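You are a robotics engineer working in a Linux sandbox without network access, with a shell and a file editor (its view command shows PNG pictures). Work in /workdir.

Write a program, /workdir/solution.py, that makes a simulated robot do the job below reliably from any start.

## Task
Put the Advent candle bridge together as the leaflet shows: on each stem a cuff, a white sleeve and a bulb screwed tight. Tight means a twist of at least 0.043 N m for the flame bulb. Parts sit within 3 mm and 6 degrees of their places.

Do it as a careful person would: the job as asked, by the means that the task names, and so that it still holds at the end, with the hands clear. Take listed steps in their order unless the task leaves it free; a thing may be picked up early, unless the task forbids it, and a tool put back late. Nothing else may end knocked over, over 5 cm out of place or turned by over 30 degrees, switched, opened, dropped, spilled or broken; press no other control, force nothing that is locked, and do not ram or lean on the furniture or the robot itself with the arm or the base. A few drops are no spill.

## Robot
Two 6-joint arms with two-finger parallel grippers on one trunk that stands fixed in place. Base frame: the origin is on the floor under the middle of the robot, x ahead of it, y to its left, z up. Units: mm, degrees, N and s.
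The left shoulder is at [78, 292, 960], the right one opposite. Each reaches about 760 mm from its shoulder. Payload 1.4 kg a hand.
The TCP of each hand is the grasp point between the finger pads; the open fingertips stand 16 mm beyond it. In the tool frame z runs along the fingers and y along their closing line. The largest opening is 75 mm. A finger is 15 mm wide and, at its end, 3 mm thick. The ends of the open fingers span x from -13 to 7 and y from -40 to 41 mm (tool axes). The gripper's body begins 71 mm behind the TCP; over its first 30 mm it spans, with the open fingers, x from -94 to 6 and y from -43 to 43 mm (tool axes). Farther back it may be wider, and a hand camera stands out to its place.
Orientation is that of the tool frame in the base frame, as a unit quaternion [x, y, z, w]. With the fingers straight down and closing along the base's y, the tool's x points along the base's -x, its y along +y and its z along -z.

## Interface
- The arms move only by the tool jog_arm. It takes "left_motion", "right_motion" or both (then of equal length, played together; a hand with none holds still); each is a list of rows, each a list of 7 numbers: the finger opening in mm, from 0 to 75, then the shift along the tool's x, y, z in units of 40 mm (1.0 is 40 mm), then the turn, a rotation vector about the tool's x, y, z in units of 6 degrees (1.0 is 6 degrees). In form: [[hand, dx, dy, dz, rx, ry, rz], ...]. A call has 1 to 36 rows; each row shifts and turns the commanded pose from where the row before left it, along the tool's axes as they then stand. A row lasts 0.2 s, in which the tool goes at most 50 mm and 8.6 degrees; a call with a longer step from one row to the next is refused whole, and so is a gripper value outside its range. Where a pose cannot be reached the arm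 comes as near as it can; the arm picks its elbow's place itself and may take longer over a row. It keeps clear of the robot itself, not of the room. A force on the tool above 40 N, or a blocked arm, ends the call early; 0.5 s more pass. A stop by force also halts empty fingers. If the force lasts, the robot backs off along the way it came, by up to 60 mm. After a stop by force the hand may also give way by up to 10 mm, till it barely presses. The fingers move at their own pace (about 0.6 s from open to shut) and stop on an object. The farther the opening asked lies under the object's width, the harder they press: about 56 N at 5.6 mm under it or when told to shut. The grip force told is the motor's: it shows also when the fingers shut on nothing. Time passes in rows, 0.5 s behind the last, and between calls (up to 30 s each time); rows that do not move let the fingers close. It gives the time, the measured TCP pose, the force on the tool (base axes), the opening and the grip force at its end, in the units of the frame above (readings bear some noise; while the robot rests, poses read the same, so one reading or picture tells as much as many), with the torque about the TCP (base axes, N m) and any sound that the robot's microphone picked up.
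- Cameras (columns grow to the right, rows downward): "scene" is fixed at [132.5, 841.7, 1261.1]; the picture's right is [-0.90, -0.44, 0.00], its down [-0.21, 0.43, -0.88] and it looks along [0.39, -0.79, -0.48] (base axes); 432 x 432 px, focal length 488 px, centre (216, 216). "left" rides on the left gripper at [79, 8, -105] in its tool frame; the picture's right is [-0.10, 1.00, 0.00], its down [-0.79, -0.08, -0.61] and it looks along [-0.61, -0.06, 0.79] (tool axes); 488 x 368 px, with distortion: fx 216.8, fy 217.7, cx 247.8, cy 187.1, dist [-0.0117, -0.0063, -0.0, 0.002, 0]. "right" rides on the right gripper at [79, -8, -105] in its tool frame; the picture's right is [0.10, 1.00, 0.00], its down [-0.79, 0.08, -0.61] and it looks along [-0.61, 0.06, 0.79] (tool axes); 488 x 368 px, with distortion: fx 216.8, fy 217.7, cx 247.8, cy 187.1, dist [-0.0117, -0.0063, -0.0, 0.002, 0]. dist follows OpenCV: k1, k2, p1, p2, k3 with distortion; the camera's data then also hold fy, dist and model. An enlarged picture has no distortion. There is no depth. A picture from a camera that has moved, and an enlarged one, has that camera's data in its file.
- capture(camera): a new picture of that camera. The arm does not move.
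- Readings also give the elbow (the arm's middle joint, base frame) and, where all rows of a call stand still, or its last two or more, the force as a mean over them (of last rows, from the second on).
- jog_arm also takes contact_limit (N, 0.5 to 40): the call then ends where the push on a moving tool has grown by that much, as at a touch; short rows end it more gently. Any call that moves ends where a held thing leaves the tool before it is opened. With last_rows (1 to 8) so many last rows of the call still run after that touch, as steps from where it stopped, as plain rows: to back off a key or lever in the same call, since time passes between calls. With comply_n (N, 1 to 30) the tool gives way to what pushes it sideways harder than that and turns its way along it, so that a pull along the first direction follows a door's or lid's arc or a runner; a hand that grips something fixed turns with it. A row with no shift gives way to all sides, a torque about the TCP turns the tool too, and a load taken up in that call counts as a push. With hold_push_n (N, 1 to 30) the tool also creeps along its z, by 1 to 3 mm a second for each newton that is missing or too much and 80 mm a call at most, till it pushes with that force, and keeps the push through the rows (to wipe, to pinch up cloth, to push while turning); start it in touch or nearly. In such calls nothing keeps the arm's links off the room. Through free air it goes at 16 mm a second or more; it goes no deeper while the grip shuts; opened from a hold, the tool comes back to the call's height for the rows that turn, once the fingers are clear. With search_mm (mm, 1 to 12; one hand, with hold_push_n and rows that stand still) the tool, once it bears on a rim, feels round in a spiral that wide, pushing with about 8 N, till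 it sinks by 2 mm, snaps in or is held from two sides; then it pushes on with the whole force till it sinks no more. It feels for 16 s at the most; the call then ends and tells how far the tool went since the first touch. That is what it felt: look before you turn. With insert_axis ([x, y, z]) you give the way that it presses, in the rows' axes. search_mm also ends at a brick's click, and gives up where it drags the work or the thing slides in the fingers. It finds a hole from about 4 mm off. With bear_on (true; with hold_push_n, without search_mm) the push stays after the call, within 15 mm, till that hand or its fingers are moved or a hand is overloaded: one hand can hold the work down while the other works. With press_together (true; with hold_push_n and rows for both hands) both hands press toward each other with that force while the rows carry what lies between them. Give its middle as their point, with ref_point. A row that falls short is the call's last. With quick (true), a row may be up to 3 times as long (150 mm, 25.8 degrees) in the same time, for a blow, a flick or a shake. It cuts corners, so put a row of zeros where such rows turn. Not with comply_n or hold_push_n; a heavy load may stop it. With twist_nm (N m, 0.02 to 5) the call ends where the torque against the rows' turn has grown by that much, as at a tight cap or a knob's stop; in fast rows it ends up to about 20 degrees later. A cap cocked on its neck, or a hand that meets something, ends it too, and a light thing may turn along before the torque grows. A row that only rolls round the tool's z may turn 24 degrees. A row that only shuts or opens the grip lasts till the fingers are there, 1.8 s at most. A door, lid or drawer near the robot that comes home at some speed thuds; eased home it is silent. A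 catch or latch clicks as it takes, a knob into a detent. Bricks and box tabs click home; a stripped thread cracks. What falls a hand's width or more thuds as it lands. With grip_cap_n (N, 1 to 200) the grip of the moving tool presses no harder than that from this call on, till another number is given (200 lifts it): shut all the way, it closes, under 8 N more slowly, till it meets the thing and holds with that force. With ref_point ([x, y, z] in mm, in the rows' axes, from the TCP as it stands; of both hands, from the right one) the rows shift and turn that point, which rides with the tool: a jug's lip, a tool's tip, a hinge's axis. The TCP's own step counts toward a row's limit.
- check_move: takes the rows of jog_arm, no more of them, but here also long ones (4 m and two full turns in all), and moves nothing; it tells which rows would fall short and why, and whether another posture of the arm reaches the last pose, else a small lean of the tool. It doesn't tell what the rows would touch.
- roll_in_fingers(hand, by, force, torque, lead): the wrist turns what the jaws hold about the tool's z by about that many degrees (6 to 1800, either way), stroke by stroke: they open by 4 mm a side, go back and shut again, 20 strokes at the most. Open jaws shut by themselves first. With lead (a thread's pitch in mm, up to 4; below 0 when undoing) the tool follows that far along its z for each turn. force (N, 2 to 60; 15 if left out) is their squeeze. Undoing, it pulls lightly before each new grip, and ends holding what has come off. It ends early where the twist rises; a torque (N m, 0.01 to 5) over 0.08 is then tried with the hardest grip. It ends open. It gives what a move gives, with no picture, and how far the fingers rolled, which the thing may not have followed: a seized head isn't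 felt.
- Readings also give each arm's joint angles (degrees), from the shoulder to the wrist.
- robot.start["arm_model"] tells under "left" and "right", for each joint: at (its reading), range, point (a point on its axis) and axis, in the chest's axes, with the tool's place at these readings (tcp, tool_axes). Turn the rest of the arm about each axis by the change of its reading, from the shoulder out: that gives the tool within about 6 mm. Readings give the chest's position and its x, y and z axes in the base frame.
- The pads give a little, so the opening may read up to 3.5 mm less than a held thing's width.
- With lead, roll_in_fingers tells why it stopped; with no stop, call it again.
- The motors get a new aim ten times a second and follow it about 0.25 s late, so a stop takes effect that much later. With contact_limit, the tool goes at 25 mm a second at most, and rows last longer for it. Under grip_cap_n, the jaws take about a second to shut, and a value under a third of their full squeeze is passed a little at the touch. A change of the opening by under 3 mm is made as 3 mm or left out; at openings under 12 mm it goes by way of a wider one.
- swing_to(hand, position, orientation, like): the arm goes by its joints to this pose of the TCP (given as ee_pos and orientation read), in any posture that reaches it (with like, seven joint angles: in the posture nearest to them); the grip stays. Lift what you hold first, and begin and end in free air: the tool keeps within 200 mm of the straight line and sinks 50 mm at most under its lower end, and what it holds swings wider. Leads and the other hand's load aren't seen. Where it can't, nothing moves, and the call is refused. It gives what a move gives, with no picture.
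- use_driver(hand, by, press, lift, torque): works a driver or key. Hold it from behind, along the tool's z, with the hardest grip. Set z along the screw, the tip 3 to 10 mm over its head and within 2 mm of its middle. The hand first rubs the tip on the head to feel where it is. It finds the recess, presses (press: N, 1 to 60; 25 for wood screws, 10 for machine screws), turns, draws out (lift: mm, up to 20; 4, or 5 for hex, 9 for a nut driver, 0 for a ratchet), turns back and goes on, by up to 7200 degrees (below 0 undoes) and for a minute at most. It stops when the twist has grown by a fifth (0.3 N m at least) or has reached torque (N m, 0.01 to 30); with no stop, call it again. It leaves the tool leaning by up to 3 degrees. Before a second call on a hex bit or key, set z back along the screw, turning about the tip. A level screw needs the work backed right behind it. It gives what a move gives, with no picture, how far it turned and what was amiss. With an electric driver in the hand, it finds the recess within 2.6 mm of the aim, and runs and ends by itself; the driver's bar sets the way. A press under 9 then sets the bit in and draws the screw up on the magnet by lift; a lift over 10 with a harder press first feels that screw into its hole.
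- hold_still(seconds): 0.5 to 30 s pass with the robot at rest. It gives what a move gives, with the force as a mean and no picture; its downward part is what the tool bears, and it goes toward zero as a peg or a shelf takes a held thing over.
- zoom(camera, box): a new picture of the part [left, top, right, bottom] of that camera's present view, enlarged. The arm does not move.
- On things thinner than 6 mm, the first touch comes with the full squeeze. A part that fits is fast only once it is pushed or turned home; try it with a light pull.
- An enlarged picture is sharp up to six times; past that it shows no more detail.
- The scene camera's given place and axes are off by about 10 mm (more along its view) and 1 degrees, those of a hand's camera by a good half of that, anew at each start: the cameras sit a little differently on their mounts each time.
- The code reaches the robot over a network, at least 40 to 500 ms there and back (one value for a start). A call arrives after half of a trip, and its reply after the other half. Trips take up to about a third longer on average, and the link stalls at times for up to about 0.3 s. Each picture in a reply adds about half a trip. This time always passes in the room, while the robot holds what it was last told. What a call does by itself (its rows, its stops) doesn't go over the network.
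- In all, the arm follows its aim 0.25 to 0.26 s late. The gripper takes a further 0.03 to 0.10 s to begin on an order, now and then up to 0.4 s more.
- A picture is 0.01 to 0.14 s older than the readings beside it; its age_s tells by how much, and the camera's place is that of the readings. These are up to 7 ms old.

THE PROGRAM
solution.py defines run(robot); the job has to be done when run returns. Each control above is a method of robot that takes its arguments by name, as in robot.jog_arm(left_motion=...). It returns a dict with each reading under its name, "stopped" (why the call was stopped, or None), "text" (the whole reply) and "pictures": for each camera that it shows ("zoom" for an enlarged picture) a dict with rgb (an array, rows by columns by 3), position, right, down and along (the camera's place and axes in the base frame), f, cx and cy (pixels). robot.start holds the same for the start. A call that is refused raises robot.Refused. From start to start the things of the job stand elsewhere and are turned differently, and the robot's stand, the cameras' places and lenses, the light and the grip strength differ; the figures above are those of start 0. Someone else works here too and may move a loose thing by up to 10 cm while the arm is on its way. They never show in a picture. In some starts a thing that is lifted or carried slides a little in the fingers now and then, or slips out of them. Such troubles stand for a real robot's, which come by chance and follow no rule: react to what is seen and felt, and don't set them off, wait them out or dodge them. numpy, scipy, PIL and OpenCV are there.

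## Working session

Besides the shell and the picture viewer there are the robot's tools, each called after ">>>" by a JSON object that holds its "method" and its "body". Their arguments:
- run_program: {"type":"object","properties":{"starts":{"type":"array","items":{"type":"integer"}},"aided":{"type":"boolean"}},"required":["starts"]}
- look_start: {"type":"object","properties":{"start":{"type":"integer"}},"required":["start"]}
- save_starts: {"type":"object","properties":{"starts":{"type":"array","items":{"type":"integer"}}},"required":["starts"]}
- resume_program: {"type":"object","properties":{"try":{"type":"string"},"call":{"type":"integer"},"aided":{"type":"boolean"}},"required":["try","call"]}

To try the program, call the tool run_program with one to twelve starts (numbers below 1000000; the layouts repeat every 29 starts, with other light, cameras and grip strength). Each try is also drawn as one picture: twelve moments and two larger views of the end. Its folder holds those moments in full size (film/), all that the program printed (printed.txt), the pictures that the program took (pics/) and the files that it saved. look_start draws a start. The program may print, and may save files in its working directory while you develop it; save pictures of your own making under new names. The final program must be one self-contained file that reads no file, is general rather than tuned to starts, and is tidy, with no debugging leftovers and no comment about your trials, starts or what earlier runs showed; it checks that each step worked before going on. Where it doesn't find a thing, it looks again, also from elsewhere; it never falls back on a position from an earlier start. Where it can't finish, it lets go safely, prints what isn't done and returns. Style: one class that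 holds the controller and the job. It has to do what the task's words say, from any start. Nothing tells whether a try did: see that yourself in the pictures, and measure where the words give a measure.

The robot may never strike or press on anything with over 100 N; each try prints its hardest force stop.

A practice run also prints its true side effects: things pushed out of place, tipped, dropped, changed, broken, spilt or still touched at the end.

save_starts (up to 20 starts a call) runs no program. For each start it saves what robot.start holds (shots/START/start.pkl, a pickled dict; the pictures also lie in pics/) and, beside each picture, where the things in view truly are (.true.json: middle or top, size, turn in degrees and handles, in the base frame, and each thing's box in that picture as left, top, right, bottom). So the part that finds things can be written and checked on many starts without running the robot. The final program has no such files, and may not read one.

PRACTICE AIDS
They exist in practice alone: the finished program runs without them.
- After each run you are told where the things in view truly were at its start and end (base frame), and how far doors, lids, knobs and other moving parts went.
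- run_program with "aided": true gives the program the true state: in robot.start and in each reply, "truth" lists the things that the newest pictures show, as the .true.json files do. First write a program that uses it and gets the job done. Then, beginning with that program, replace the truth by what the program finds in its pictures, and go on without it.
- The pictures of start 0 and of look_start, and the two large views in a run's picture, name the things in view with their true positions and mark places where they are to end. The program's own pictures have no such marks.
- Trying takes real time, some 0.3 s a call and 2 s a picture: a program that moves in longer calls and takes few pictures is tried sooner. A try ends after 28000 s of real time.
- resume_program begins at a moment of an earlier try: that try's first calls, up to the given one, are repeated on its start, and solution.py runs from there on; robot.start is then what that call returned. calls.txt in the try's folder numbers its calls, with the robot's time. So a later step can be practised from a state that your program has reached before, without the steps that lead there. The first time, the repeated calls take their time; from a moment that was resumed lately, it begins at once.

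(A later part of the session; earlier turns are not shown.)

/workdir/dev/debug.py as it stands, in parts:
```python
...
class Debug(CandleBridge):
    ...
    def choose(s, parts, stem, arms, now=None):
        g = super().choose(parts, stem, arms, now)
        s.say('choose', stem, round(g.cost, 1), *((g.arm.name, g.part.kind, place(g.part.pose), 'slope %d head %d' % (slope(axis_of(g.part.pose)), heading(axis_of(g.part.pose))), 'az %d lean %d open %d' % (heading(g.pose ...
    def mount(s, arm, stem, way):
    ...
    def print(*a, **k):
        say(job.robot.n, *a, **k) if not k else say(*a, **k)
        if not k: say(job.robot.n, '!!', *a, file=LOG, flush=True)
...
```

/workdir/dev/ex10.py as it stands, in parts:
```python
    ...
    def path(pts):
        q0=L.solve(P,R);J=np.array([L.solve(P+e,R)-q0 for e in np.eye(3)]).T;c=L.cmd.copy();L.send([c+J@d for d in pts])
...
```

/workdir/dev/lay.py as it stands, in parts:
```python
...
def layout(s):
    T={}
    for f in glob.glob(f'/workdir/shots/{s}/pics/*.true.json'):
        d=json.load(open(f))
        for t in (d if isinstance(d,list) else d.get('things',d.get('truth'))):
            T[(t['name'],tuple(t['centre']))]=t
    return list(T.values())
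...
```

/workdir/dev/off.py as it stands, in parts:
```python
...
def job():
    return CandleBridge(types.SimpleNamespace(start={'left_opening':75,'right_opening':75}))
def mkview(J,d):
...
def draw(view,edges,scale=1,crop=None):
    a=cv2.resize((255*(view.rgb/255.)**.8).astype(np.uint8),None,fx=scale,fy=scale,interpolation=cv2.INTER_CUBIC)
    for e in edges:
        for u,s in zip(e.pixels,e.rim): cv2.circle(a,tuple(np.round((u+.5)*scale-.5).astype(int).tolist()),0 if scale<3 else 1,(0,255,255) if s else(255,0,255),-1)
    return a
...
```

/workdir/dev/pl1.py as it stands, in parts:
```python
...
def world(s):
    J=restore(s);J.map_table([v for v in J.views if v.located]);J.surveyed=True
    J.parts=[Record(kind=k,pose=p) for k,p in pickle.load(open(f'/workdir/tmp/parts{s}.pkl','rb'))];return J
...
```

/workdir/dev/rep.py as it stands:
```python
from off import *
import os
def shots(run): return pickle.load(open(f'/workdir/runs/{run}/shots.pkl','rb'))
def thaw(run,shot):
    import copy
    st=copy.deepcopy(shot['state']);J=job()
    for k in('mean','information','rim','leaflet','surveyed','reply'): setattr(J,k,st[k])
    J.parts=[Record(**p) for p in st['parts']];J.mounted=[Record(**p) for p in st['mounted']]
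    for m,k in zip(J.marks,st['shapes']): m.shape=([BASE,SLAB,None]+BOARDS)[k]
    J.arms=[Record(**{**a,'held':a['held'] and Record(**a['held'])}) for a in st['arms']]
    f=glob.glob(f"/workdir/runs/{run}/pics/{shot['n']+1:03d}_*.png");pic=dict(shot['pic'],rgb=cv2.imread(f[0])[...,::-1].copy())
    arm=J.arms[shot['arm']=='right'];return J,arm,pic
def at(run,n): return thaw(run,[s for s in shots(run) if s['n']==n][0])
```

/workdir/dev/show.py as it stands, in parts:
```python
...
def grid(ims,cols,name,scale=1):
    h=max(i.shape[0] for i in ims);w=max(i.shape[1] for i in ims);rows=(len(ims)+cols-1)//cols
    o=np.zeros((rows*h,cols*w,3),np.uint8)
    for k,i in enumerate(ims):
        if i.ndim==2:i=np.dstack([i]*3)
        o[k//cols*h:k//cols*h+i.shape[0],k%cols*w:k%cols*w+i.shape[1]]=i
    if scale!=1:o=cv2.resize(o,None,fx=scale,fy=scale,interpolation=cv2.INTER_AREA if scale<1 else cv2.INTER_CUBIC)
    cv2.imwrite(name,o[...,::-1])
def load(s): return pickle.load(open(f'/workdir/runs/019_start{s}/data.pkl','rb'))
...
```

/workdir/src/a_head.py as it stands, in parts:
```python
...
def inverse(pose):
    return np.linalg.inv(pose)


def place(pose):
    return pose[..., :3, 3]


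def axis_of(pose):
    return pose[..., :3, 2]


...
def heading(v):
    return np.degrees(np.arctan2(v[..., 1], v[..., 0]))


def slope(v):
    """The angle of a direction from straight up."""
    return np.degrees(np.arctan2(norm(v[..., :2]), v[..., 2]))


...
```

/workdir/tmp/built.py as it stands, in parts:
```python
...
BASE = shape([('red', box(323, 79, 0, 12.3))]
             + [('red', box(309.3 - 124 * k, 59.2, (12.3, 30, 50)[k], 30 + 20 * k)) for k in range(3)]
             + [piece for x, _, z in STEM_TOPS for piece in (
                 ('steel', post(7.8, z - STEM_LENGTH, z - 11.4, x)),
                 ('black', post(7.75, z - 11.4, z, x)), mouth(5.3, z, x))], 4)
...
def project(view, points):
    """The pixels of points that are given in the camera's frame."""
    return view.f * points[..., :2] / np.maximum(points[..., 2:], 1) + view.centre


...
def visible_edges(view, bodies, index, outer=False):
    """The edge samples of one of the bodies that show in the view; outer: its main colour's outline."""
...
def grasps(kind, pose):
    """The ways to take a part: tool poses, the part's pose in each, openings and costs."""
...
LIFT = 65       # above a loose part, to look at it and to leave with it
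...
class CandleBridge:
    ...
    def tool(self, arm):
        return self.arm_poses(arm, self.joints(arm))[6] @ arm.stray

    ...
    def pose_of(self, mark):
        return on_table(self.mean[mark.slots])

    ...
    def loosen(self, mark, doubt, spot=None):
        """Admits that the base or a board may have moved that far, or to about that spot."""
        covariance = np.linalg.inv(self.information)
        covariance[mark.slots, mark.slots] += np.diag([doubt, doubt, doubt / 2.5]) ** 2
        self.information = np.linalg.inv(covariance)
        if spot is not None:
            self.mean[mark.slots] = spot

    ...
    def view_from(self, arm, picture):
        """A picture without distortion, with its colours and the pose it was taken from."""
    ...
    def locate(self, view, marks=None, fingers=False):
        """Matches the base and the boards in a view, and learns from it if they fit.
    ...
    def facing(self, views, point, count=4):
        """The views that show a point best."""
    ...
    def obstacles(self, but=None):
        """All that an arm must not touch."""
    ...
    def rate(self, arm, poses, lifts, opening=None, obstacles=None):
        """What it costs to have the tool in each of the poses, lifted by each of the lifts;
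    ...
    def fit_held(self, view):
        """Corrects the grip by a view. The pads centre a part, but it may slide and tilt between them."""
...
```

```bash
cd /workdir && ls runs | tail -30 && tail -30 runs/024_start0/log.txt && echo ------- && tail -30 runs/024_start1/log.txt
```

```text
013_start0
014_start0
015_start0
016_start0
017_start0
018_start0
019_start0
019_start1
019_start11
019_start12
019_start18
019_start19
019_start22
019_start24
019_start26
019_start4
019_start7
019_start8
020_start0
020_start4
021_start0
021_start4
021_start40
022_start0
022_start4
022_start40
023_start4
024_start0
024_start1
024_start12
396 tap [-1.2  0.9  0. ] [ 1.3  2.5 -1.7] (array([10.4,  0.7, 26. ]), 2)
399   held 0.86 [-7.5 -0.   6.7] lean 63.8 side 0.7 taken [-8.4  0.8  7.1] 67.3 o 15.9
399   look 1 0.65 326 stray [0.6 1.2 0.5] base [400.7  18.9 100.2]
400   held 0.73 [-7.1 -0.2  6.6] lean 63.7 side -0.3 taken [-8.4  0.8  7.1] 67.3 o 15.9
403 old [-1.2 -0.9  0. ] [ 2.  -0.8 -2.3] (array([ 8.4, -1.3, 26. ]), 2)
406 sp25 [-1.2 -0.9  0. ] [ 1.1 -1.  -2.3] (array([ 8.4, -1.3, 26. ]), 2)
409 sp4 [-1.2 -0.9  0. ] [ 1.  -1.  -2.3] (array([ 7.4, -1.3, 26. ]), 2)
412 rose [-1.2 -0.9  0. ] [-0.3  0.3 -1.2] (array([ 7.4, -1.3, 26. ]), 2)
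415 tap [-1.2 -0.9  0. ] [ 0.6  0.4 -2.1] (array([ 8.4, -1.3, 26. ]), 2)
418   held 0.79 [-7.1  0.   6.6] lean 63.2 side 0.6 taken [-8.4  0.8  7.1] 67.3 o 15.9
418   look 1 0.73 319 stray [-0.5  0.9  1.2] base [400.2  18.8  99.8]
419   held 0.85 [-6.5 -0.   6.3] lean 62.4 side 0.6 taken [-8.4  0.8  7.1] 67.3 o 15.9
422 old [ 0.5 -1.4  0. ] [ 4.  -0.9 -2. ] (array([ 8.4, -1.3, 26. ]), 1)
425 sp25 [ 0.5 -1.4  0. ] [ 3.3 -1.3 -2. ] (array([ 8.4, -1.3, 26. ]), 1)
428 sp4 [ 0.5 -1.4  0. ] [ 3.2 -1.2 -2.2] (array([ 8.4, -1.3, 26. ]), 1)
431 rose [ 0.5 -1.4  0. ] [ 1.8  0.4 -1.1] (array([ 7.4, -2.3, 26. ]), 1)
434 tap [ 0.5 -1.4  0. ] [ 2.1  0.3 -1.8] (array([ 7.4, -1.3, 26. ]), 1)
435 !! bulb right lean 67 old -3/-4(0) 0/-2(1) -3/-4(0) 0/-2(2) 0/-2(1); sp25 -3/-4(0) -3/-5(0) -3/-5(0) 0/-2(2) 0/-1(1); sp4 0/0(2) 0/-2(2) -3/-5(0) 0/-2(2) 0/-2(1); rose 0/0(2) 0/-1(2) -2/-3(1) 0/-1(2) 0/-1(1); tap 0/0(2) 0/-2(2) 0/-1(2) 0/-2(2) 0/-1(1)
436 MOUNT bulb 0 right az -12.0 cost 0.5
439   held 0.82 [-7.5 -0.1  6.7] lean 64.6 side 0.5 taken [-8.4  0.8  7.1] 67.3 o 15.9
439   look 1 0.7 175 stray [-0.8  0.1  0.9] base [399.8  18.7  99.7]
441   held 0.71 [-7.5 -0.2  6.4] lean 63.5 side 0.9 taken [-8.4  0.8  7.1] 67.3 o 15.9
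441   look 1 0.74 310 stray [-0.8 -0.5  1. ] base [399.3  18.7  99.4]
442   held 0.82 [-7.1 -0.3  6.3] lean 62.6 side 0.9 taken [-8.4  0.8  7.1] 67.3 o 15.9
445     settled [-0.7  0.5  2.3] true (array([2.4, 1.7, 1.5]), 1) Fz -1.3
446     pressed [ 1.   1.7 -0.9] true (array([ 4.4,  2.7, -0.5]), 1) Fz 1.6
447     wiggled [ 3.9  0.8 -1.1] true (array([ 7.4,  1.7, -0.5]), 2) Fz 1.3
447     release [ 3.9  0.8 -1.1] true (array([ 7.4,  1.7, -0.5]), 2) Fz 1.3
450   look 1 0.74 178 stray [-0.5  0.1 -0.4] base [399.4  18.6  99.3]
450   seen bulb [-0.7  0.5 22.7  0.   0.2] merit 0.68 51 true (array([ 105.4,   12.7, -107. ]), 92)
-------
424   held 0.81 [9.1 0.8 5.4] lean -56.8 side 1.4 taken [9.  0.5 5.5] -59.0 o 15.4
424   look 1 0.61 385 stray [-1.  -1.3  0.3] base [429.3  53.4  79.8]
425   held 0.92 [9.1 0.9 5.7] lean -56.8 side 2.7 taken [9.  0.5 5.5] -59.0 o 15.4
428 old [-1.2 -0.9  0. ] [-1.7  1.  -3.4] (array([-0.2,  0.3, 23. ]), 0)
431 sp25 [-1.2 -0.9  0. ] [-1.9  1.7 -2.4] (array([ 0.8,  0.3, 23. ]), 0)
434 sp4 [-1.2 -0.9  0. ] [-2.1  0.9 -2.6] (array([-0.2,  0.3, 23. ]), 0)
437 rose [-1.2 -0.9  0. ] [-2.9  1.9 -2.3] (array([-0.2,  0.3, 23. ]), 0)
440 tap [-1.2 -0.9  0. ] [-3.   1.7 -2.9] (array([-0.2,  0.3, 23. ]), 0)
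446   held 0.81 [8.9 0.8 5.3] lean -56.0 side 1.6 taken [9.  0.5 5.5] -59.0 o 15.4
446   look 1 0.78 392 stray [-1.4  0.  -0.1] base [431.7  51.9  77.1]
447   held 0.93 [8.9 0.9 5.7] lean -56.0 side 2.8 taken [9.  0.5 5.5] -59.0 o 15.4
450 old [ 0.5 -1.4  0. ] [-1.1  0.4 -3.6] (array([-1.2,  0.3, 23. ]), 0)
453 sp25 [ 0.5 -1.4  0. ] [-0.8  0.9 -2.3] (array([-1.2,  0.3, 23. ]), 0)
456 sp4 [ 0.5 -1.4  0. ] [-0.4  0.6 -2.6] (array([-1.2,  0.3, 23. ]), 0)
459 rose [ 0.5 -1.4  0. ] [-1.2  1.6 -2.3] (array([-0.2, -0.7, 23. ]), 0)
462 tap [ 0.5 -1.4  0. ] [-1.5  1.  -3. ] (array([-1.2,  0.3, 23. ]), 0)
463 !! bulb right lean -58 old -3/-1(0) -3/-3(0) -3/-3(0) -3/-3(0) -3/-3(0); sp25 -3/0(0) -3/-2(0) -3/-2(0) -3/-2(0) -3/-2(0); sp4 -3/0(0) -3/-2(0) -3/-1(0) -3/-2(0) -3/-2(0); rose -3/-1(0) -3/-2(0) -3/-1(0) -3/-2(0) -3/-2(0); tap -3/-1(0) -3/-2(0) -3/-3(0) -3/-2(0) -3/-3(0)
464 MOUNT bulb 0 right az 144.0 cost 0.6
467   held 0.77 [8.2 0.4 5. ] lean -50.5 side 0.9 taken [8.2 0.4 5. ] -50.5 o 15.6
467   look 1 0.63 463 stray [0.5 0.9 1. ] base [430.1  52.3  77.1]
469   held 0.89 [7.9 0.8 4.4] lean -51.1 side 1.4 taken [8.2 0.4 5. ] -50.5 o 15.6
469   look 1 0.82 476 stray [ 1.3 -0.3 -0.2] base [429.5  52.2  76.4]
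470   held 0.91 [8.  1.1 4.5] lean -51.1 side 3.0 taken [8.2 0.4 5. ] -50.5 o 15.6
474     settled [ 0.6 -1.4  3.2] true (array([ 4. , -2.7, -0.5]), 1) Fz 1.0
475     pressed [0.6 0.8 2.2] true (array([ 5. , -2.7, -0.5]), 1) Fz 3.2
476     wiggled [1.4 2.3 2.5] true (array([ 5. ,  1.3, -0.5]), 3) Fz 3.1
476     release [1.4 2.3 2.5] true (array([ 5. ,  1.3, -0.5]), 3) Fz 3.1
478 SOUND ['heard: thud']
479   look 1 0.81 580 stray [-0.  -0.2 -0.6] base [429.2  52.2  76.1]
479   seen bulb [-0.3 -0.2 24.1 -0.   0.2] merit 0.71 16 true (array([ 201. , -319.7, -100. ]), 96)
```

View /workdir/start0/pics/000_scene.png

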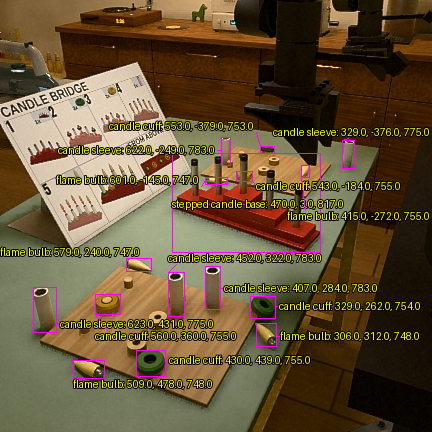

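```bash
cd /workdir/dev && export OMP_NUM_THREADS=1 && cat > t1.py <<'E'
from rep import *
ims=[]
for run,ns in (('024_start0',(440,441)),('024_start1',(468,469))):
  S=shots(run); print([(s['n'],s['why'][-2:]) for s in S[-5:]])
  for n in ns:
    J,arm,pic=at(run,n); v=J.view_from(arm,pic)
    if 'dist' in pic: J.loosen(J.base,.4); J.locate(v)
    J.fit_held(v)
    bodies=[(BASE,inverse(v.camera)@J.pose_of(J.base))]+[(b,inverse(v.camera)@v.tool@p) for b,p in v.hand]
    E=[visible_edges(v,bodies,k) for k in (0,1,2)]+arm.held.edges
    ims.append(draw(v,E,1)); print(v.rgb.shape,v.f)
grid(ims,2,'/workdir/tmp/a.png',1.3)
E
python t1.py; cat ../start0/pics/*scene*.true.json 2>/dev/null | head -c 600; ls ../shots | head -40 | tr '\n' ' '
```

```text
[(419, ['run', 'close_up']), (439, ['look', 'look']), (441, ['look', 'look']), (442, ['mount', 'close_up']), (450, ['look', 'look'])]
0 1 10 11 12 13 14 15 16 17 18 19 2 20 21 22 23 24 25 26 27 28 29 3 30 31 4 5 58 59 6 7 8 87 88 9 Traceback (most recent call last):
  File "/workdir/dev/t1.py", line 6, in <module>
    J,arm,pic=at(run,n); v=J.view_from(arm,pic)
              ~~^^^^^^^
  File "/workdir/dev/rep.py", line 13, in at
    def at(run,n): return thaw(run,[s for s in shots(run) if s['n']==n][0])
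                                   ~~~~~~~~~~~~~~~~~~~~~~~~~~~~~~~~~~~~^^^
IndexError: list index out of range
```

View /workdir/tmp/a.png

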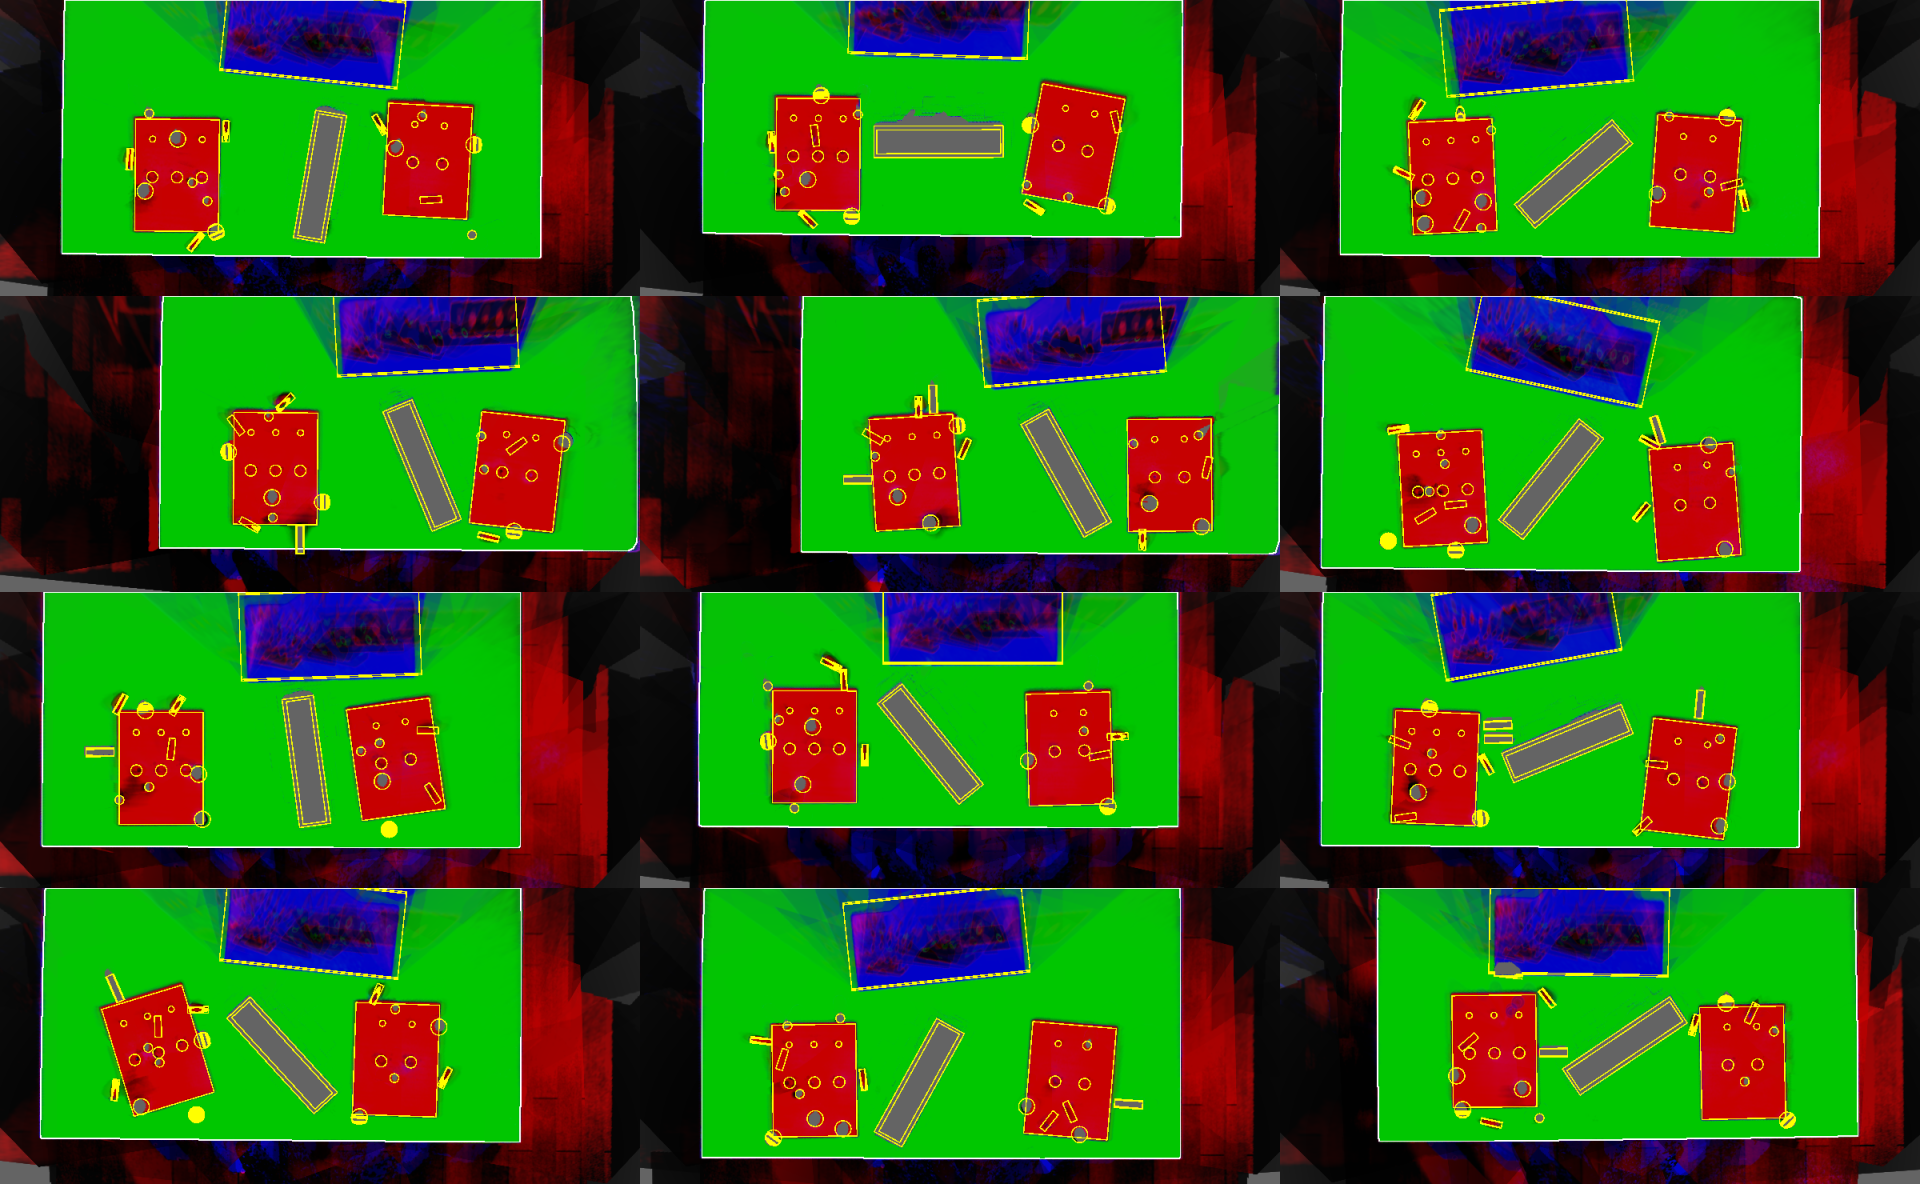

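```bash
cd /workdir/dev && export OMP_NUM_THREADS=1 && sed -i 's/(440,441)/(441,442)/; s/(468,469)/(469,470)/' t1.py && python t1.py; python - <<'E'
import json,glob
f=sorted(glob.glob('/workdir/shots/0/pics/*scene*.true.json'))[0]
d=json.load(open(f)); print(type(d)); 
for t in (d if isinstance(d,list) else d['things']):
    if 'bulb' in t['name'] or 'base' in t['name']: print(t)
import pickle
for s in (0,1,2,3,29,58):
    p=pickle.load(open(f'/workdir/shots/{s}/start.pkl','rb'))['pictures']['scene']; print(s,p['position'],p['along'],p['f'])
E
```

```text
[(419, ['run', 'close_up']), (439, ['look', 'look']), (441, ['look', 'look']), (442, ['mount', 'close_up']), (450, ['look', 'look'])]
<class 'dict'>
{'name': 'stepped candle base', 'centre': [470.0, 3.0, 817.0], 'size': [324.0, 80.0, 155.0], 'yaw': 171.0, 'tilt': 0, 'foot_top_z': [740.0, 895.0], 'box': [172, 153, 320, 252]}
{'name': 'flame bulb', 'centre': [509.0, 478.0, 748.0], 'size': [17.0, 17.0, 53.0], 'yaw': 80.0, 'tilt': 92, 'foot_top_z': [736.0, 760.0], 'box': [73, 360, 104, 378]}
{'name': 'flame bulb', 'centre': [579.0, 240.0, 747.0], 'size': [17.0, 17.0, 53.0], 'yaw': 93.0, 'tilt': 96, 'foot_top_z': [732.0, 761.0], 'box': [126, 258, 151, 271]}
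{'name': 'flame bulb', 'centre': [306.0, 312.0, 748.0], 'size': [17.0, 17.0, 53.0], 'yaw': -129.0, 'tilt': 92, 'foot_top_z': [736.0, 760.0], 'box': [256, 323, 276, 346]}
{'name': 'flame bulb', 'centre': [601.0, -145.0, 747.0], 'size': [17.0, 17.0, 53.0], 'yaw': 126.0, 'tilt': 96, 'foot_top_z': [732.0, 761.0], 'box': [205, 177, 227, 184]}
{'name': 'flame bulb', 'centre': [415.0, -272.0, 755.0], 'size': [17.0, 17.0, 53.0], 'yaw': 8.0, 'tilt': 96, 'foot_top_z': [740.0, 769.0], 'box': [301, 165, 309, 177]}
0 [ 132.5  841.7 1261.1] [ 0.3853 -0.7899 -0.4771] 488.2
1 [ -24.8  770.4 1255.6] [ 0.5055 -0.7171 -0.4798] 354.1
2 [-309.2  692.5 1166.3] [ 0.7746 -0.5564 -0.3006] 405.6
3 [ 185.  -883.2 1088.5] [ 0.2779  0.9221 -0.2691] 472.5
29 [ 205.5  904.  1144.7] [ 0.3135 -0.8723 -0.3752] 498.4
58 [ 274.   929.9 1113. ] [ 0.2374 -0.9102 -0.3394] 519.3Traceback (most recent call last):
  File "/workdir/dev/t1.py", line 6, in <module>
    J,arm,pic=at(run,n); v=J.view_from(arm,pic)
              ~~^^^^^^^
  File "/workdir/dev/rep.py", line 13, in at
    def at(run,n): return thaw(run,[s for s in shots(run) if s['n']==n][0])
                          ~~~~^^^^^^^^^^^^^^^^^^^^^^^^^^^^^^^^^^^^^^^^^^^^^
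  File "/workdir/dev/rep.py", line 11, in thaw
    f=glob.glob(f"/workdir/runs/{run}/pics/{shot['n']+1:03d}_*.png");pic=dict(shot['pic'],rgb=cv2.imread(f[0])[...,::-1].copy())
                                                                                                         ~^^^
IndexError: list index out of range
```

```bash
cd /workdir && ls runs/024_start0/pics | tail -8; ls runs/024_start0/pics | wc -l; ls runs/020_start0/pics | wc -l;  ls runs/020_start0/pics | tail -3; tail -12 runs/024_start0/calls.txt | cut -c1-150; ls runs/024_start0; df -h /workdir | tail -1
```

```text
489_right.json
489_right.png
491_right.json
491_right.png
492_zoom.json
492_zoom.png
501_right.json
501_right.png
148
300
980_left.png
991_left.json
991_left.png
439 900.0 s capture
440 901.5 s jog_arm
441 901.7 s capture
442 902.1 s zoom
443 903.3 s jog_arm
444 904.2 s jog_arm
445 905.1 s jog_arm
446 906.5 s jog_arm
447 912.1 s jog_arm
448 913.2 s jog_arm
449 914.5 s jog_arm
450 914.6 s capture
calls.txt
film
film.png
log.txt
pics
printed.txt
shots.pkl
solution.py
/dev/vda        252G  2.3G   79G   3% /
```

```bash
cd /workdir/dev && export OMP_NUM_THREADS=1 && python - <<'E'
import re
s=open('rep.py').read()
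s=s.replace("""f=glob.glob(f"/workdir/runs/{run}/pics/{shot['n']+1:03d}_*.png");pic=dict(shot['pic'],rgb=cv2.imread(f[0])[...,::-1].copy())""",
"""f=sorted(glob.glob(f"/workdir/runs/{run}/pics/*.png"),key=lambda f:int(os.path.basename(f).split('_')[0]));S=[s['n'] for s in shots(run)];f=f[len(f)-len(S)+S.index(shot['n'])];pic=dict(shot['pic'],rgb=cv2.imread(f)[...,::-1].copy())""")
s=s.replace("def shots(run)","import functools\n@functools.cache\ndef shots(run)")
open('rep.py','w').write(s)
E
ls ../runs/024_start0/pics | head -8 | tr '\n' ' '; python t1.py
```

```text
000_left.json 000_left.png 000_right.json 000_right.png 000_scene.json 000_scene.png 007_zoom.json 007_zoom.png [(419, ['run', 'close_up']), (439, ['look', 'look']), (441, ['look', 'look']), (442, ['mount', 'close_up']), (450, ['look', 'look'])]
(368, 488, 3) 216.8
(372, 488, 3) 548.6
[(447, ['run', 'close_up']), (467, ['look', 'look']), (469, ['look', 'look']), (470, ['mount', 'close_up']), (479, ['look', 'look'])]
(368, 488, 3) 216.8
(372, 488, 3) 548.4
```

View /workdir/tmp/a.png

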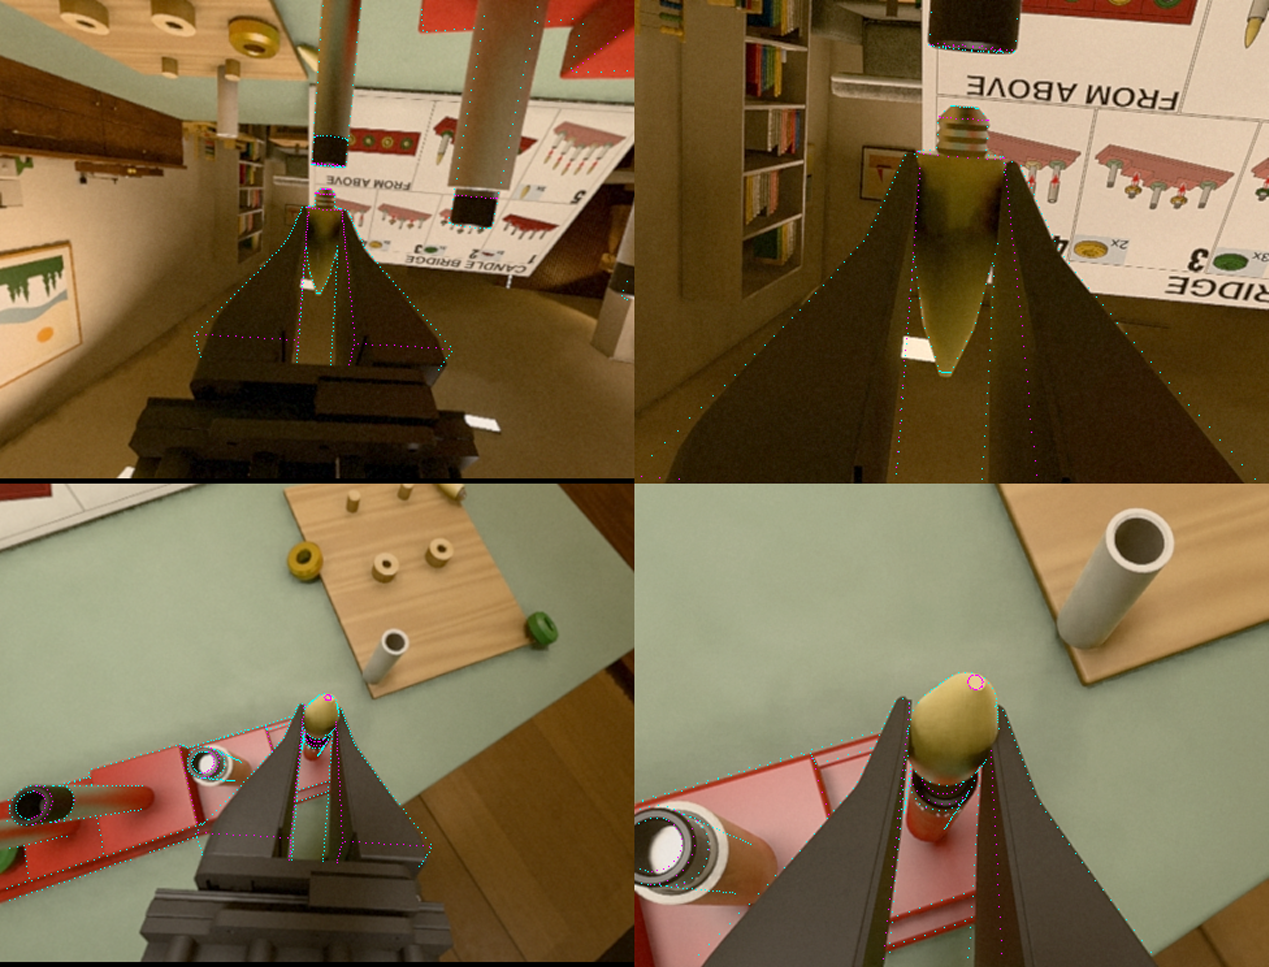

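```bash
cd /workdir/dev && cat lay.py && python - <<'E'
from lay import layout
for t in layout(18): print(t)
E
```

```text
import json,glob,pickle,numpy as np
def layout(s):
    T={}
    for f in glob.glob(f'/workdir/shots/{s}/pics/*.true.json'):
        d=json.load(open(f))
        for t in (d if isinstance(d,list) else d.get('things',d.get('truth'))):
            T[(t['name'],tuple(t['centre']))]=t
    return list(T.values())
if __name__=='__main__':
    for s in range(29):
        L=layout(s)
        b=[t for t in L if 'base' in t['name']]
        print(s,len(L),'base',[(t['centre'][:2],t['yaw']) for t in b])
        for k in('cuff','sleeve','bulb'):
            print('   ',k,' '.join('(%d,%d,%d|%d,%d)'%(*t['centre'],t['yaw'],t['tilt']) for t in sorted(L,key=lambda t:-t['centre'][1]) if k in t['name']))
{'name': 'stepped candle base', 'centre': [527.0, 71.0, 817.0], 'size': [324.0, 80.0, 155.0], 'yaw': 39.0, 'tilt': 0, 'foot_top_z': [740.0, 895.0], 'box': [-7, 191, 120, 299]}
{'name': 'candle cuff', 'centre': [426.0, 389.0, 755.0], 'size': [40.0, 40.0, 14.0], 'yaw': 55.0, 'tilt': 0, 'foot_top_z': [748.0, 762.0], 'box': [199, 189, 220, 204]}
{'name': 'candle sleeve', 'centre': [367.0, 409.0, 775.0], 'size': [22.0, 22.0, 70.0], 'yaw': 180.0, 'tilt': 0, 'foot_top_z': [740.0, 810.0], 'box': [202, 160, 220, 193]}
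{'name': 'candle cuff', 'centre': [570.0, 365.0, 755.0], 'size': [40.0, 40.0, 14.0], 'yaw': 124.0, 'tilt': 0, 'foot_top_z': [748.0, 762.0], 'box': [205, 235, 222, 249]}
{'name': 'candle sleeve', 'centre': [585.0, 448.0, 783.0], 'size': [22.0, 22.0, 70.0], 'yaw': 49.0, 'tilt': 0, 'foot_top_z': [748.0, 818.0], 'box': [243, 238, 253, 269]}
{'name': 'candle cuff', 'centre': [533.0, 476.0, 752.0], 'size': [40.0, 40.0, 14.0], 'yaw': 1.0, 'tilt': 18, 'foot_top_z': [739.0, 765.0], 'box': [249, 219, 266, 234]}
{'name': 'candle sleeve', 'centre': [670.0, 476.0, 775.0], 'size': [22.0, 22.0, 70.0], 'yaw': 126.0, 'tilt': 0, 'foot_top_z': [740.0, 810.0], 'box': [258, 255, 267, 265]}
{'name': 'candle cuff', 'centre': [486.0, -173.0, 755.0], 'size': [40.0, 40.0, 14.0], 'yaw': 12.0, 'tilt': 0, 'foot_top_z': [748.0, 762.0], 'box': [-11, 227, 6, 241]}
{'name': 'candle sleeve', 'centre': [672.0, -323.0, 775.0], 'size': [22.0, 22.0, 70.0], 'yaw': 40.0, 'tilt': 0, 'foot_top_z': [740.0, 810.0], 'box': [-10, 271, 12, 297]}
{'name': 'candle cuff', 'centre': [373.0, -372.0, 753.0], 'size': [40.0, 40.0, 14.0], 'yaw': 49.0, 'tilt': 24, 'foot_top_z': [735.0, 771.0]}
{'name': 'candle sleeve', 'centre': [560.0, -312.0, 783.0], 'size': [22.0, 22.0, 70.0], 'yaw': 95.0, 'tilt': 0, 'foot_top_z': [748.0, 818.0]}
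{'name': 'flame bulb', 'centre': [498.0, 236.0, 748.0], 'size': [17.0, 17.0, 53.0], 'yaw': -96.0, 'tilt': 92, 'foot_top_z': [736.0, 760.0]}
{'name': 'flame bulb', 'centre': [723.0, 318.0, 748.0], 'size': [17.0, 17.0, 53.0], 'yaw': -34.0, 'tilt': 92, 'foot_top_z': [736.0, 760.0], 'box': [201, 271, 219, 279]}
{'name': 'flame bulb', 'centre': [686.0, 288.0, 749.0], 'size': [17.0, 17.0, 53.0], 'yaw': -79.0, 'tilt': 89, 'foot_top_z': [738.0, 759.0], 'box': [194, 263, 201, 274]}
{'name': 'flame bulb', 'centre': [545.0, -398.0, 750.0], 'size': [17.0, 17.0, 53.0], 'yaw': -163.0, 'tilt': 110, 'foot_top_z': [730.0, 771.0]}
{'name': 'flame bulb', 'centre': [499.0, -353.0, 755.0], 'size': [17.0, 17.0, 53.0], 'yaw': -163.0, 'tilt': 96, 'foot_top_z': [740.0, 769.0]}
```

```bash
cd /workdir/dev && python - <<'E'
from lay import layout
import numpy as np
for s in (0,29,58,87,1,30,59,88):
    L=layout(s); print(s,[(t['centre'][:2],t['yaw']) for t in L if 'base' in t['name']], sorted(tuple(t['centre'][:2]) for t in L if 'bulb' in t['name'])[:3])
R=[]
for s in range(29):
    L=layout(s); r=[(min(np.hypot(t['centre'][0]-60,abs(t['centre'][1])-300),999),t['name'].split()[-1],t['tilt']) for t in L if 'base' not in t['name'] and 'board' not in t['name']]
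    R+= [(round(a),s,b,c) for a,b,c in r]
print(sorted(R)[-22:]); print(sorted(R)[:8]); print(len(R))
print(sorted(int(c) for _,_,b,c in R if b=='cuff')[-60:])
print(sorted(int(c) for _,_,b,c in R if b=='sleeve')[-60:])
print(sorted(int(c) for _,_,b,c in R if b=='bulb'))
E
```

```text
0 [([470.0, 3.0], 171.0)] [(306.0, 312.0), (415.0, -272.0), (509.0, 478.0)]
29 [([470.0, 3.0], 171.0)] [(306.0, 312.0), (415.0, -272.0), (509.0, 478.0)]
58 [([470.0, 3.0], 171.0)] [(306.0, 312.0), (415.0, -272.0), (509.0, 478.0)]
87 [([470.0, 3.0], 171.0)] [(306.0, 312.0), (415.0, -272.0), (509.0, 479.0)]
1 [([554.0, 59.0], -89.0)] [(359.0, 385.0), (391.0, -181.0), (550.0, 474.0)]
30 [([554.0, 59.0], -89.0)] [(359.0, 385.0), (391.0, -181.0), (550.0, 474.0)]
59 [([554.0, 59.0], -89.0)] [(359.0, 385.0), (391.0, -181.0), (550.0, 474.0)]
88 [([554.0, 59.0], -89.0)] [(359.0, 385.0), (391.0, -181.0), (550.0, 475.0)]
[(590, 21, 'cuff', 16), (590, 27, 'sleeve', 90), (591, 15, 'sleeve', 0), (592, 27, 'sleeve', 90), (594, 4, 'bulb', 96), (596, 25, 'sleeve', 90), (599, 2, 'sleeve', 0), (599, 12, 'bulb', 92), (601, 22, 'bulb', 102), (602, 8, 'cuff', 19), (604, 15, 'cuff', 24), (607, 8, 'bulb', 102), (610, 1, 'cuff', 21), (610, 28, 'cuff', 20), (612, 18, 'sleeve', 0), (614, 7, 'bulb', 96), (624, 22, 'sleeve', 90), (626, 18, 'bulb', 89), (635, 18, 'sleeve', 0), (637, 8, 'sleeve', 90), (646, 21, 'bulb', 92), (663, 18, 'bulb', 92)]
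[(216, 11, 'cuff', 15), (218, 11, 'cuff', 0), (221, 24, 'cuff', 0), (235, 24, 'cuff', 0), (246, 0, 'bulb', 92), (249, 27, 'bulb', 96), (258, 5, 'sleeve', 0), (258, 17, 'cuff', 16)]
434
[0, 0, 0, 0, 0, 14, 15, 16, 16, 16, 16, 16, 16, 17, 17, 17, 17, 17, 17, 17, 17, 17, 17, 17, 18, 18, 18, 19, 19, 19, 20, 20, 20, 20, 20, 20, 21, 21, 21, 21, 21, 21, 21, 22, 22, 24, 24, 24, 24, 24, 24, 24, 25, 25, 25, 25, 26, 27, 28, 29]
[0, 0, 0, 0, 0, 0, 0, 0, 0, 0, 0, 0, 0, 0, 0, 0, 0, 0, 0, 0, 0, 0, 0, 0, 0, 0, 0, 0, 0, 0, 0, 0, 0, 0, 0, 0, 0, 0, 62, 90, 90, 90, 90, 90, 90, 90, 90, 90, 90, 90, 90, 90, 90, 90, 90, 90, 90, 90, 90, 90]
[80, 82, 84, 84, 87, 88, 89, 90, 92, 92, 92, 92, 92, 92, 92, 92, 92, 92, 92, 92, 92, 92, 92, 92, 92, 92, 92, 92, 92, 92, 92, 94, 95, 95, 95, 95, 96, 96, 96, 96, 96, 96, 96, 96, 96, 96, 96, 96, 96, 96, 96, 96, 96, 96, 96, 96, 96, 96, 96, 96, 96, 96, 96, 96, 96, 96, 96, 96, 96, 96, 96, 96, 96, 96, 96, 96, 96, 96, 96, 96, 96, 96, 96, 96, 96, 96, 96, 96, 96, 96, 96, 96, 96, 96, 96, 96, 96, 96, 96, 96, 96, 96, 96, 96, 96, 96, 96, 96, 96, 96, 96, 96, 96, 96, 96, 96, 96, 96, 96, 96, 96, 96, 96, 96, 96, 96, 96, 96, 96, 96, 96, 96, 96, 96, 96, 96, 102, 102, 102, 102, 103, 104, 110, 111]
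```

```bash
cd /workdir/dev && export OMP_NUM_THREADS=1 && cat > t2.py <<'E'
from pl1 import *
ims=[]
for s in STARTS:
    J=world(s);J.reply={'left_opening':30,'right_opening':30}
    for p in J.parts:
        poses,grips,op,cost=grasps(p.kind,p.pose)
        c=min((cost+J.rate(a,poses,(0,8,20,40,LIFT),op,J.obstacles(p))).min() for a in J.arms)
        if c>3.5:
            print(s,p.kind,place(p.pose).round(),'slope %d head %d'%(slope(axis_of(p.pose)),heading(axis_of(p.pose))),round(c,1))
            v=J.facing([v for v in J.views if v.located],place(p.pose),1)[0];u=project(v,place(inverse(v.camera)@p.pose)).round().astype(int)
            a=np.pad(v.rgb,((50,50),(50,50),(0,0)))[u[1]+10:u[1]+90,u[0]+10:u[0]+90].astype(np.uint8);a=cv2.resize(a,None,fx=2.5,fy=2.5,interpolation=cv2.INTER_CUBIC);cv2.putText(a,f'{s} {c:.1f}',(3,14),0,.5,(255,255,255),1);ims.append(a)
grid(ims,6,'/workdir/tmp/a.png')
E
python t2.py
```

```text
0 bulb [570. 234. 748.] slope 97 head 178 6.1
0 bulb [501. 475. 748.] slope 90 head -4 inf
1 bulb [543. 469. 748.] slope 94 head 3 inf
1 bulb [ 381. -186.  748.] slope 92 head -122 4.4
7 bulb [632.  86. 748.] slope 100 head -46 inf
11 bulb [565. 503. 748.] slope 91 head -80 7.8
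11 bulb [ 532. -125.  749.] slope 91 head 61 inf
12 gold [ 426. -157.  755.] slope 2 head 20 4.2
18 bulb [717. 321. 748.] slope 93 head -115 8.2
22 bulb [594. 304. 749.] slope 99 head -89 3.5
26 white [686. 228. 753.] slope 94 head 84 inf
26 bulb [ 556. -237.  748.] slope 95 head 163 inf
26 bulb [513. 328. 756.] slope 93 head -49 5.9
```

View /workdir/tmp/a.png

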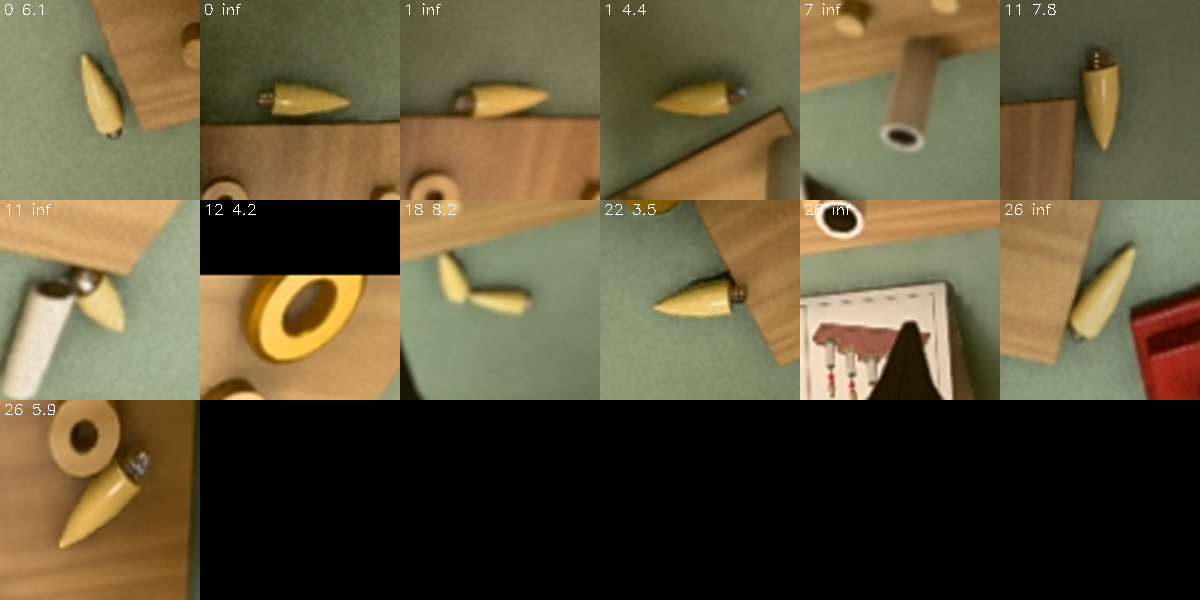

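```bash
cd /workdir && grep -h -A1 -E "twists|stroke" runs/020_start*/log.txt | grep -v "^--" | cut -c1-170 | head -50; grep -h "seen" runs/020_start*/log.txt | cut -c1-130 | head -40
```

```text
551   stroke left 35 0 -100 6.6
551   stroke right 0 120 -30 3.4
554   look 1 0.93 422 stray [-2.4 -0.3 -0.2] base [405.6  22.5 100.7]
597   twists [0.04, 0.01, 0.0, 0.04, 0.07, 0.02, 0.03, 0.11, 0.14] True
597 choose 4 2.2 left bulb [295.3 309.5 748.5] slope 90 head -39 az -39 lean -25 open 28
629   stroke left 0 70 -80 3.2
629   stroke right 35 100 0 6.6
632   look 1 0.91 365 stray [0.9 0.3 0. ] base [406.2  21.5 100.8]
641   stroke left 0 70 -80 3.2
641   stroke right 35 100 0 6.6
643   look 1 0.91 362 stray [-0.7  0.4  0.5] base [405.8  21.5 100.7]
652   stroke left 0 70 -80 3.2
652   stroke right 35 100 0 6.6
654   look 1 0.91 362 stray [1.  0.4 0.2] base [406.   21.6 100.8]
663   stroke left 0 70 -80 3.2
663   stroke right 35 100 0 6.6
665   look 1 0.93 362 stray [-0.5  0.3  0.3] base [405.7  21.5 100.7]
670   stroke left 0 70 -80 3.2
670   stroke right 35 100 0 6.6
672   look 1 0.92 363 stray [0.1 0.6 0.5] base [405.8  21.6 100.7]
681   stroke left 0 70 -80 3.2
681   stroke right 35 100 0 6.6
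683   look 1 0.92 362 stray [-0.6  0.4  0.1] base [405.6  21.5 100.7]
692   stroke left 0 70 -80 3.2
692   stroke right 35 100 0 6.6
694   look 1 0.91 361 stray [0.3 0.3 0.1] base [405.8  21.6 100.7]
700   stroke left 0 70 -80 3.2
700   stroke right 35 100 0 6.6
702   look 1 0.92 364 stray [-0.   0.4  0.5] base [405.8  21.6 100.7]
742   stroke left 25 10 -110 5.7
742   stroke right 10 90 -60 4.3
744   look 1 0.83 462 stray [-1.3  2.3 -0.9] base [406.8  21.4 100.9]
791   twists [0.06, 0.1, 0.03, 0.04, 0.06, 0.01, 0.0, 0.06, 0.17, 0.16] True
791 choose 3 4.6 left bulb [569.9 234.4 748.2] slope 95 head 178 az -1 lean 45 open 24
862   stroke left 0 70 -80 3.7
862   stroke right 30 100 -20 5.8
867   look 1 0.78 399 stray [-0.9  0.7  0.1] base [406.7  21.1 101. ]
876   stroke left 0 70 -80 3.7
876   stroke right 30 100 -20 5.8
878   look 1 0.89 410 stray [0.9 1.  0.5] base [407.3  21.2 101.1]
887   stroke left 0 70 -80 3.7
887   stroke right 30 100 -20 5.8
889   look 1 0.91 398 stray [0.1 0.9 0.1] base [407.7  21.1 101.1]
898   stroke left 0 70 -80 3.7
898   stroke right 30 100 -20 5.8
900   look 1 0.91 399 stray [ 0.1  0.3 -0.2] base [407.6  21.  101.1]
909   stroke left 0 70 -80 3.7
909   stroke right 30 100 -20 5.8
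911   look 1 0.91 397 stray [-0.5  0.3 -0.3] base [407.6  20.8 101.1]
918   stroke left 0 70 -80 3.7
115   seen green [  0.2  -0.  -78.1   0.    0.4] merit 1.44 25 true (array([  0.3,   0.7, -78. ]), 0)
146   seen green [ -0.1   0.1 -78.2  -0.1  -0.4] merit 1.44 25 true (array([ -0.3,  -0.7, -78. ]), 0)
174   seen green [  0.2   0.1 -77.7   0.4   0. ] merit 1.44 23 true (array([  0.,   0., -78.]), 0)
207   seen gold [ -0.2  -0.  -77.5  -0.5   0.1] merit 1.09 29 true (array([  0.2,  -0.1, -78. ]), 0)
242   seen gold [ -0.3  -0.2 -78.    0.4  -0.4] merit 1.23 25 true (array([ -0.2,  -0.9, -78. ]), 0)
276   seen white [ -0.5  -0.3 -36.8   0.4   0.4] merit 1.90 36 true (array([  0.3,  -0.3, -36. ]), 0)
312   seen white [  0.2   0.  -36.7  -0.6  -0. ] merit 2.00 33 true (array([ -0.3,   0.3, -36. ]), 0)
382   seen white [  0.1   0.1 -35.9   0.2   0.3] merit 2.02 39 true (array([  0.2,  -0.1, -36. ]), 0)
451   seen white [  0.2   0.4 -36.    0.6   0.1] merit 1.88 38 true (array([ -0.2,   0.1, -36. ]), 0)
518   seen white [ -0.1   0.2 -35.3   0.3  -0.2] merit 1.79 31 true (array([  0.,   0., -36.]), 0)
551   seen bulb [-0.   0.1 22.7 -0.4  0.3] merit 1.74 53 true (array([-0.7, -0.3, 23. ]), 0)
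597   seen bulb [-0.5 -0.1 19.   0.4  0. ] merit 1.80 23 true (array([ 0.3, -0.3, 17. ]), 0)
629   seen bulb [-0.4 -0.1 21.6  0.3 -0.3] merit 0.79 52 true (array([ 123.7,   18.3, -107. ]), 92)
742   seen bulb [ 0.1 -0.1 24.4  1.1 -1.6] merit 2.01 18 true (array([ 0.2,  0.9, 23. ]), 0)
791   seen bulb [ 0.  -0.1 17.6 -0.6 -0.8] merit 1.32 26 true (array([ 0.2,  0.9, 17. ]), 0)
862   seen bulb [ 0.3  0.2 19.9 -0.4  1.2] merit 0.52 52 true (array([  23.8, -120.9,   17. ]), 0)
93   seen green [ -0.6   0.1 -77.7  -0.2  -0. ] merit 1.44 25 true (array([ -0.9,  -0.5, -78. ]), 0)
123   seen green [  0.1  -0.1 -77.5   0.   -0.1] merit 1.44 24 true (array([  0.9,  -0.5, -78. ]), 0)
155   seen green [ -0.2  -0.3 -77.6   0.1   0. ] merit 1.42 24 true (array([  0.,   0., -78.]), 0)
189   seen gold [  0.1   0.3 -78.2  -0.8  -0.8] merit 1.05 24 true (array([ -0.9,   0.2, -78. ]), 0)
```

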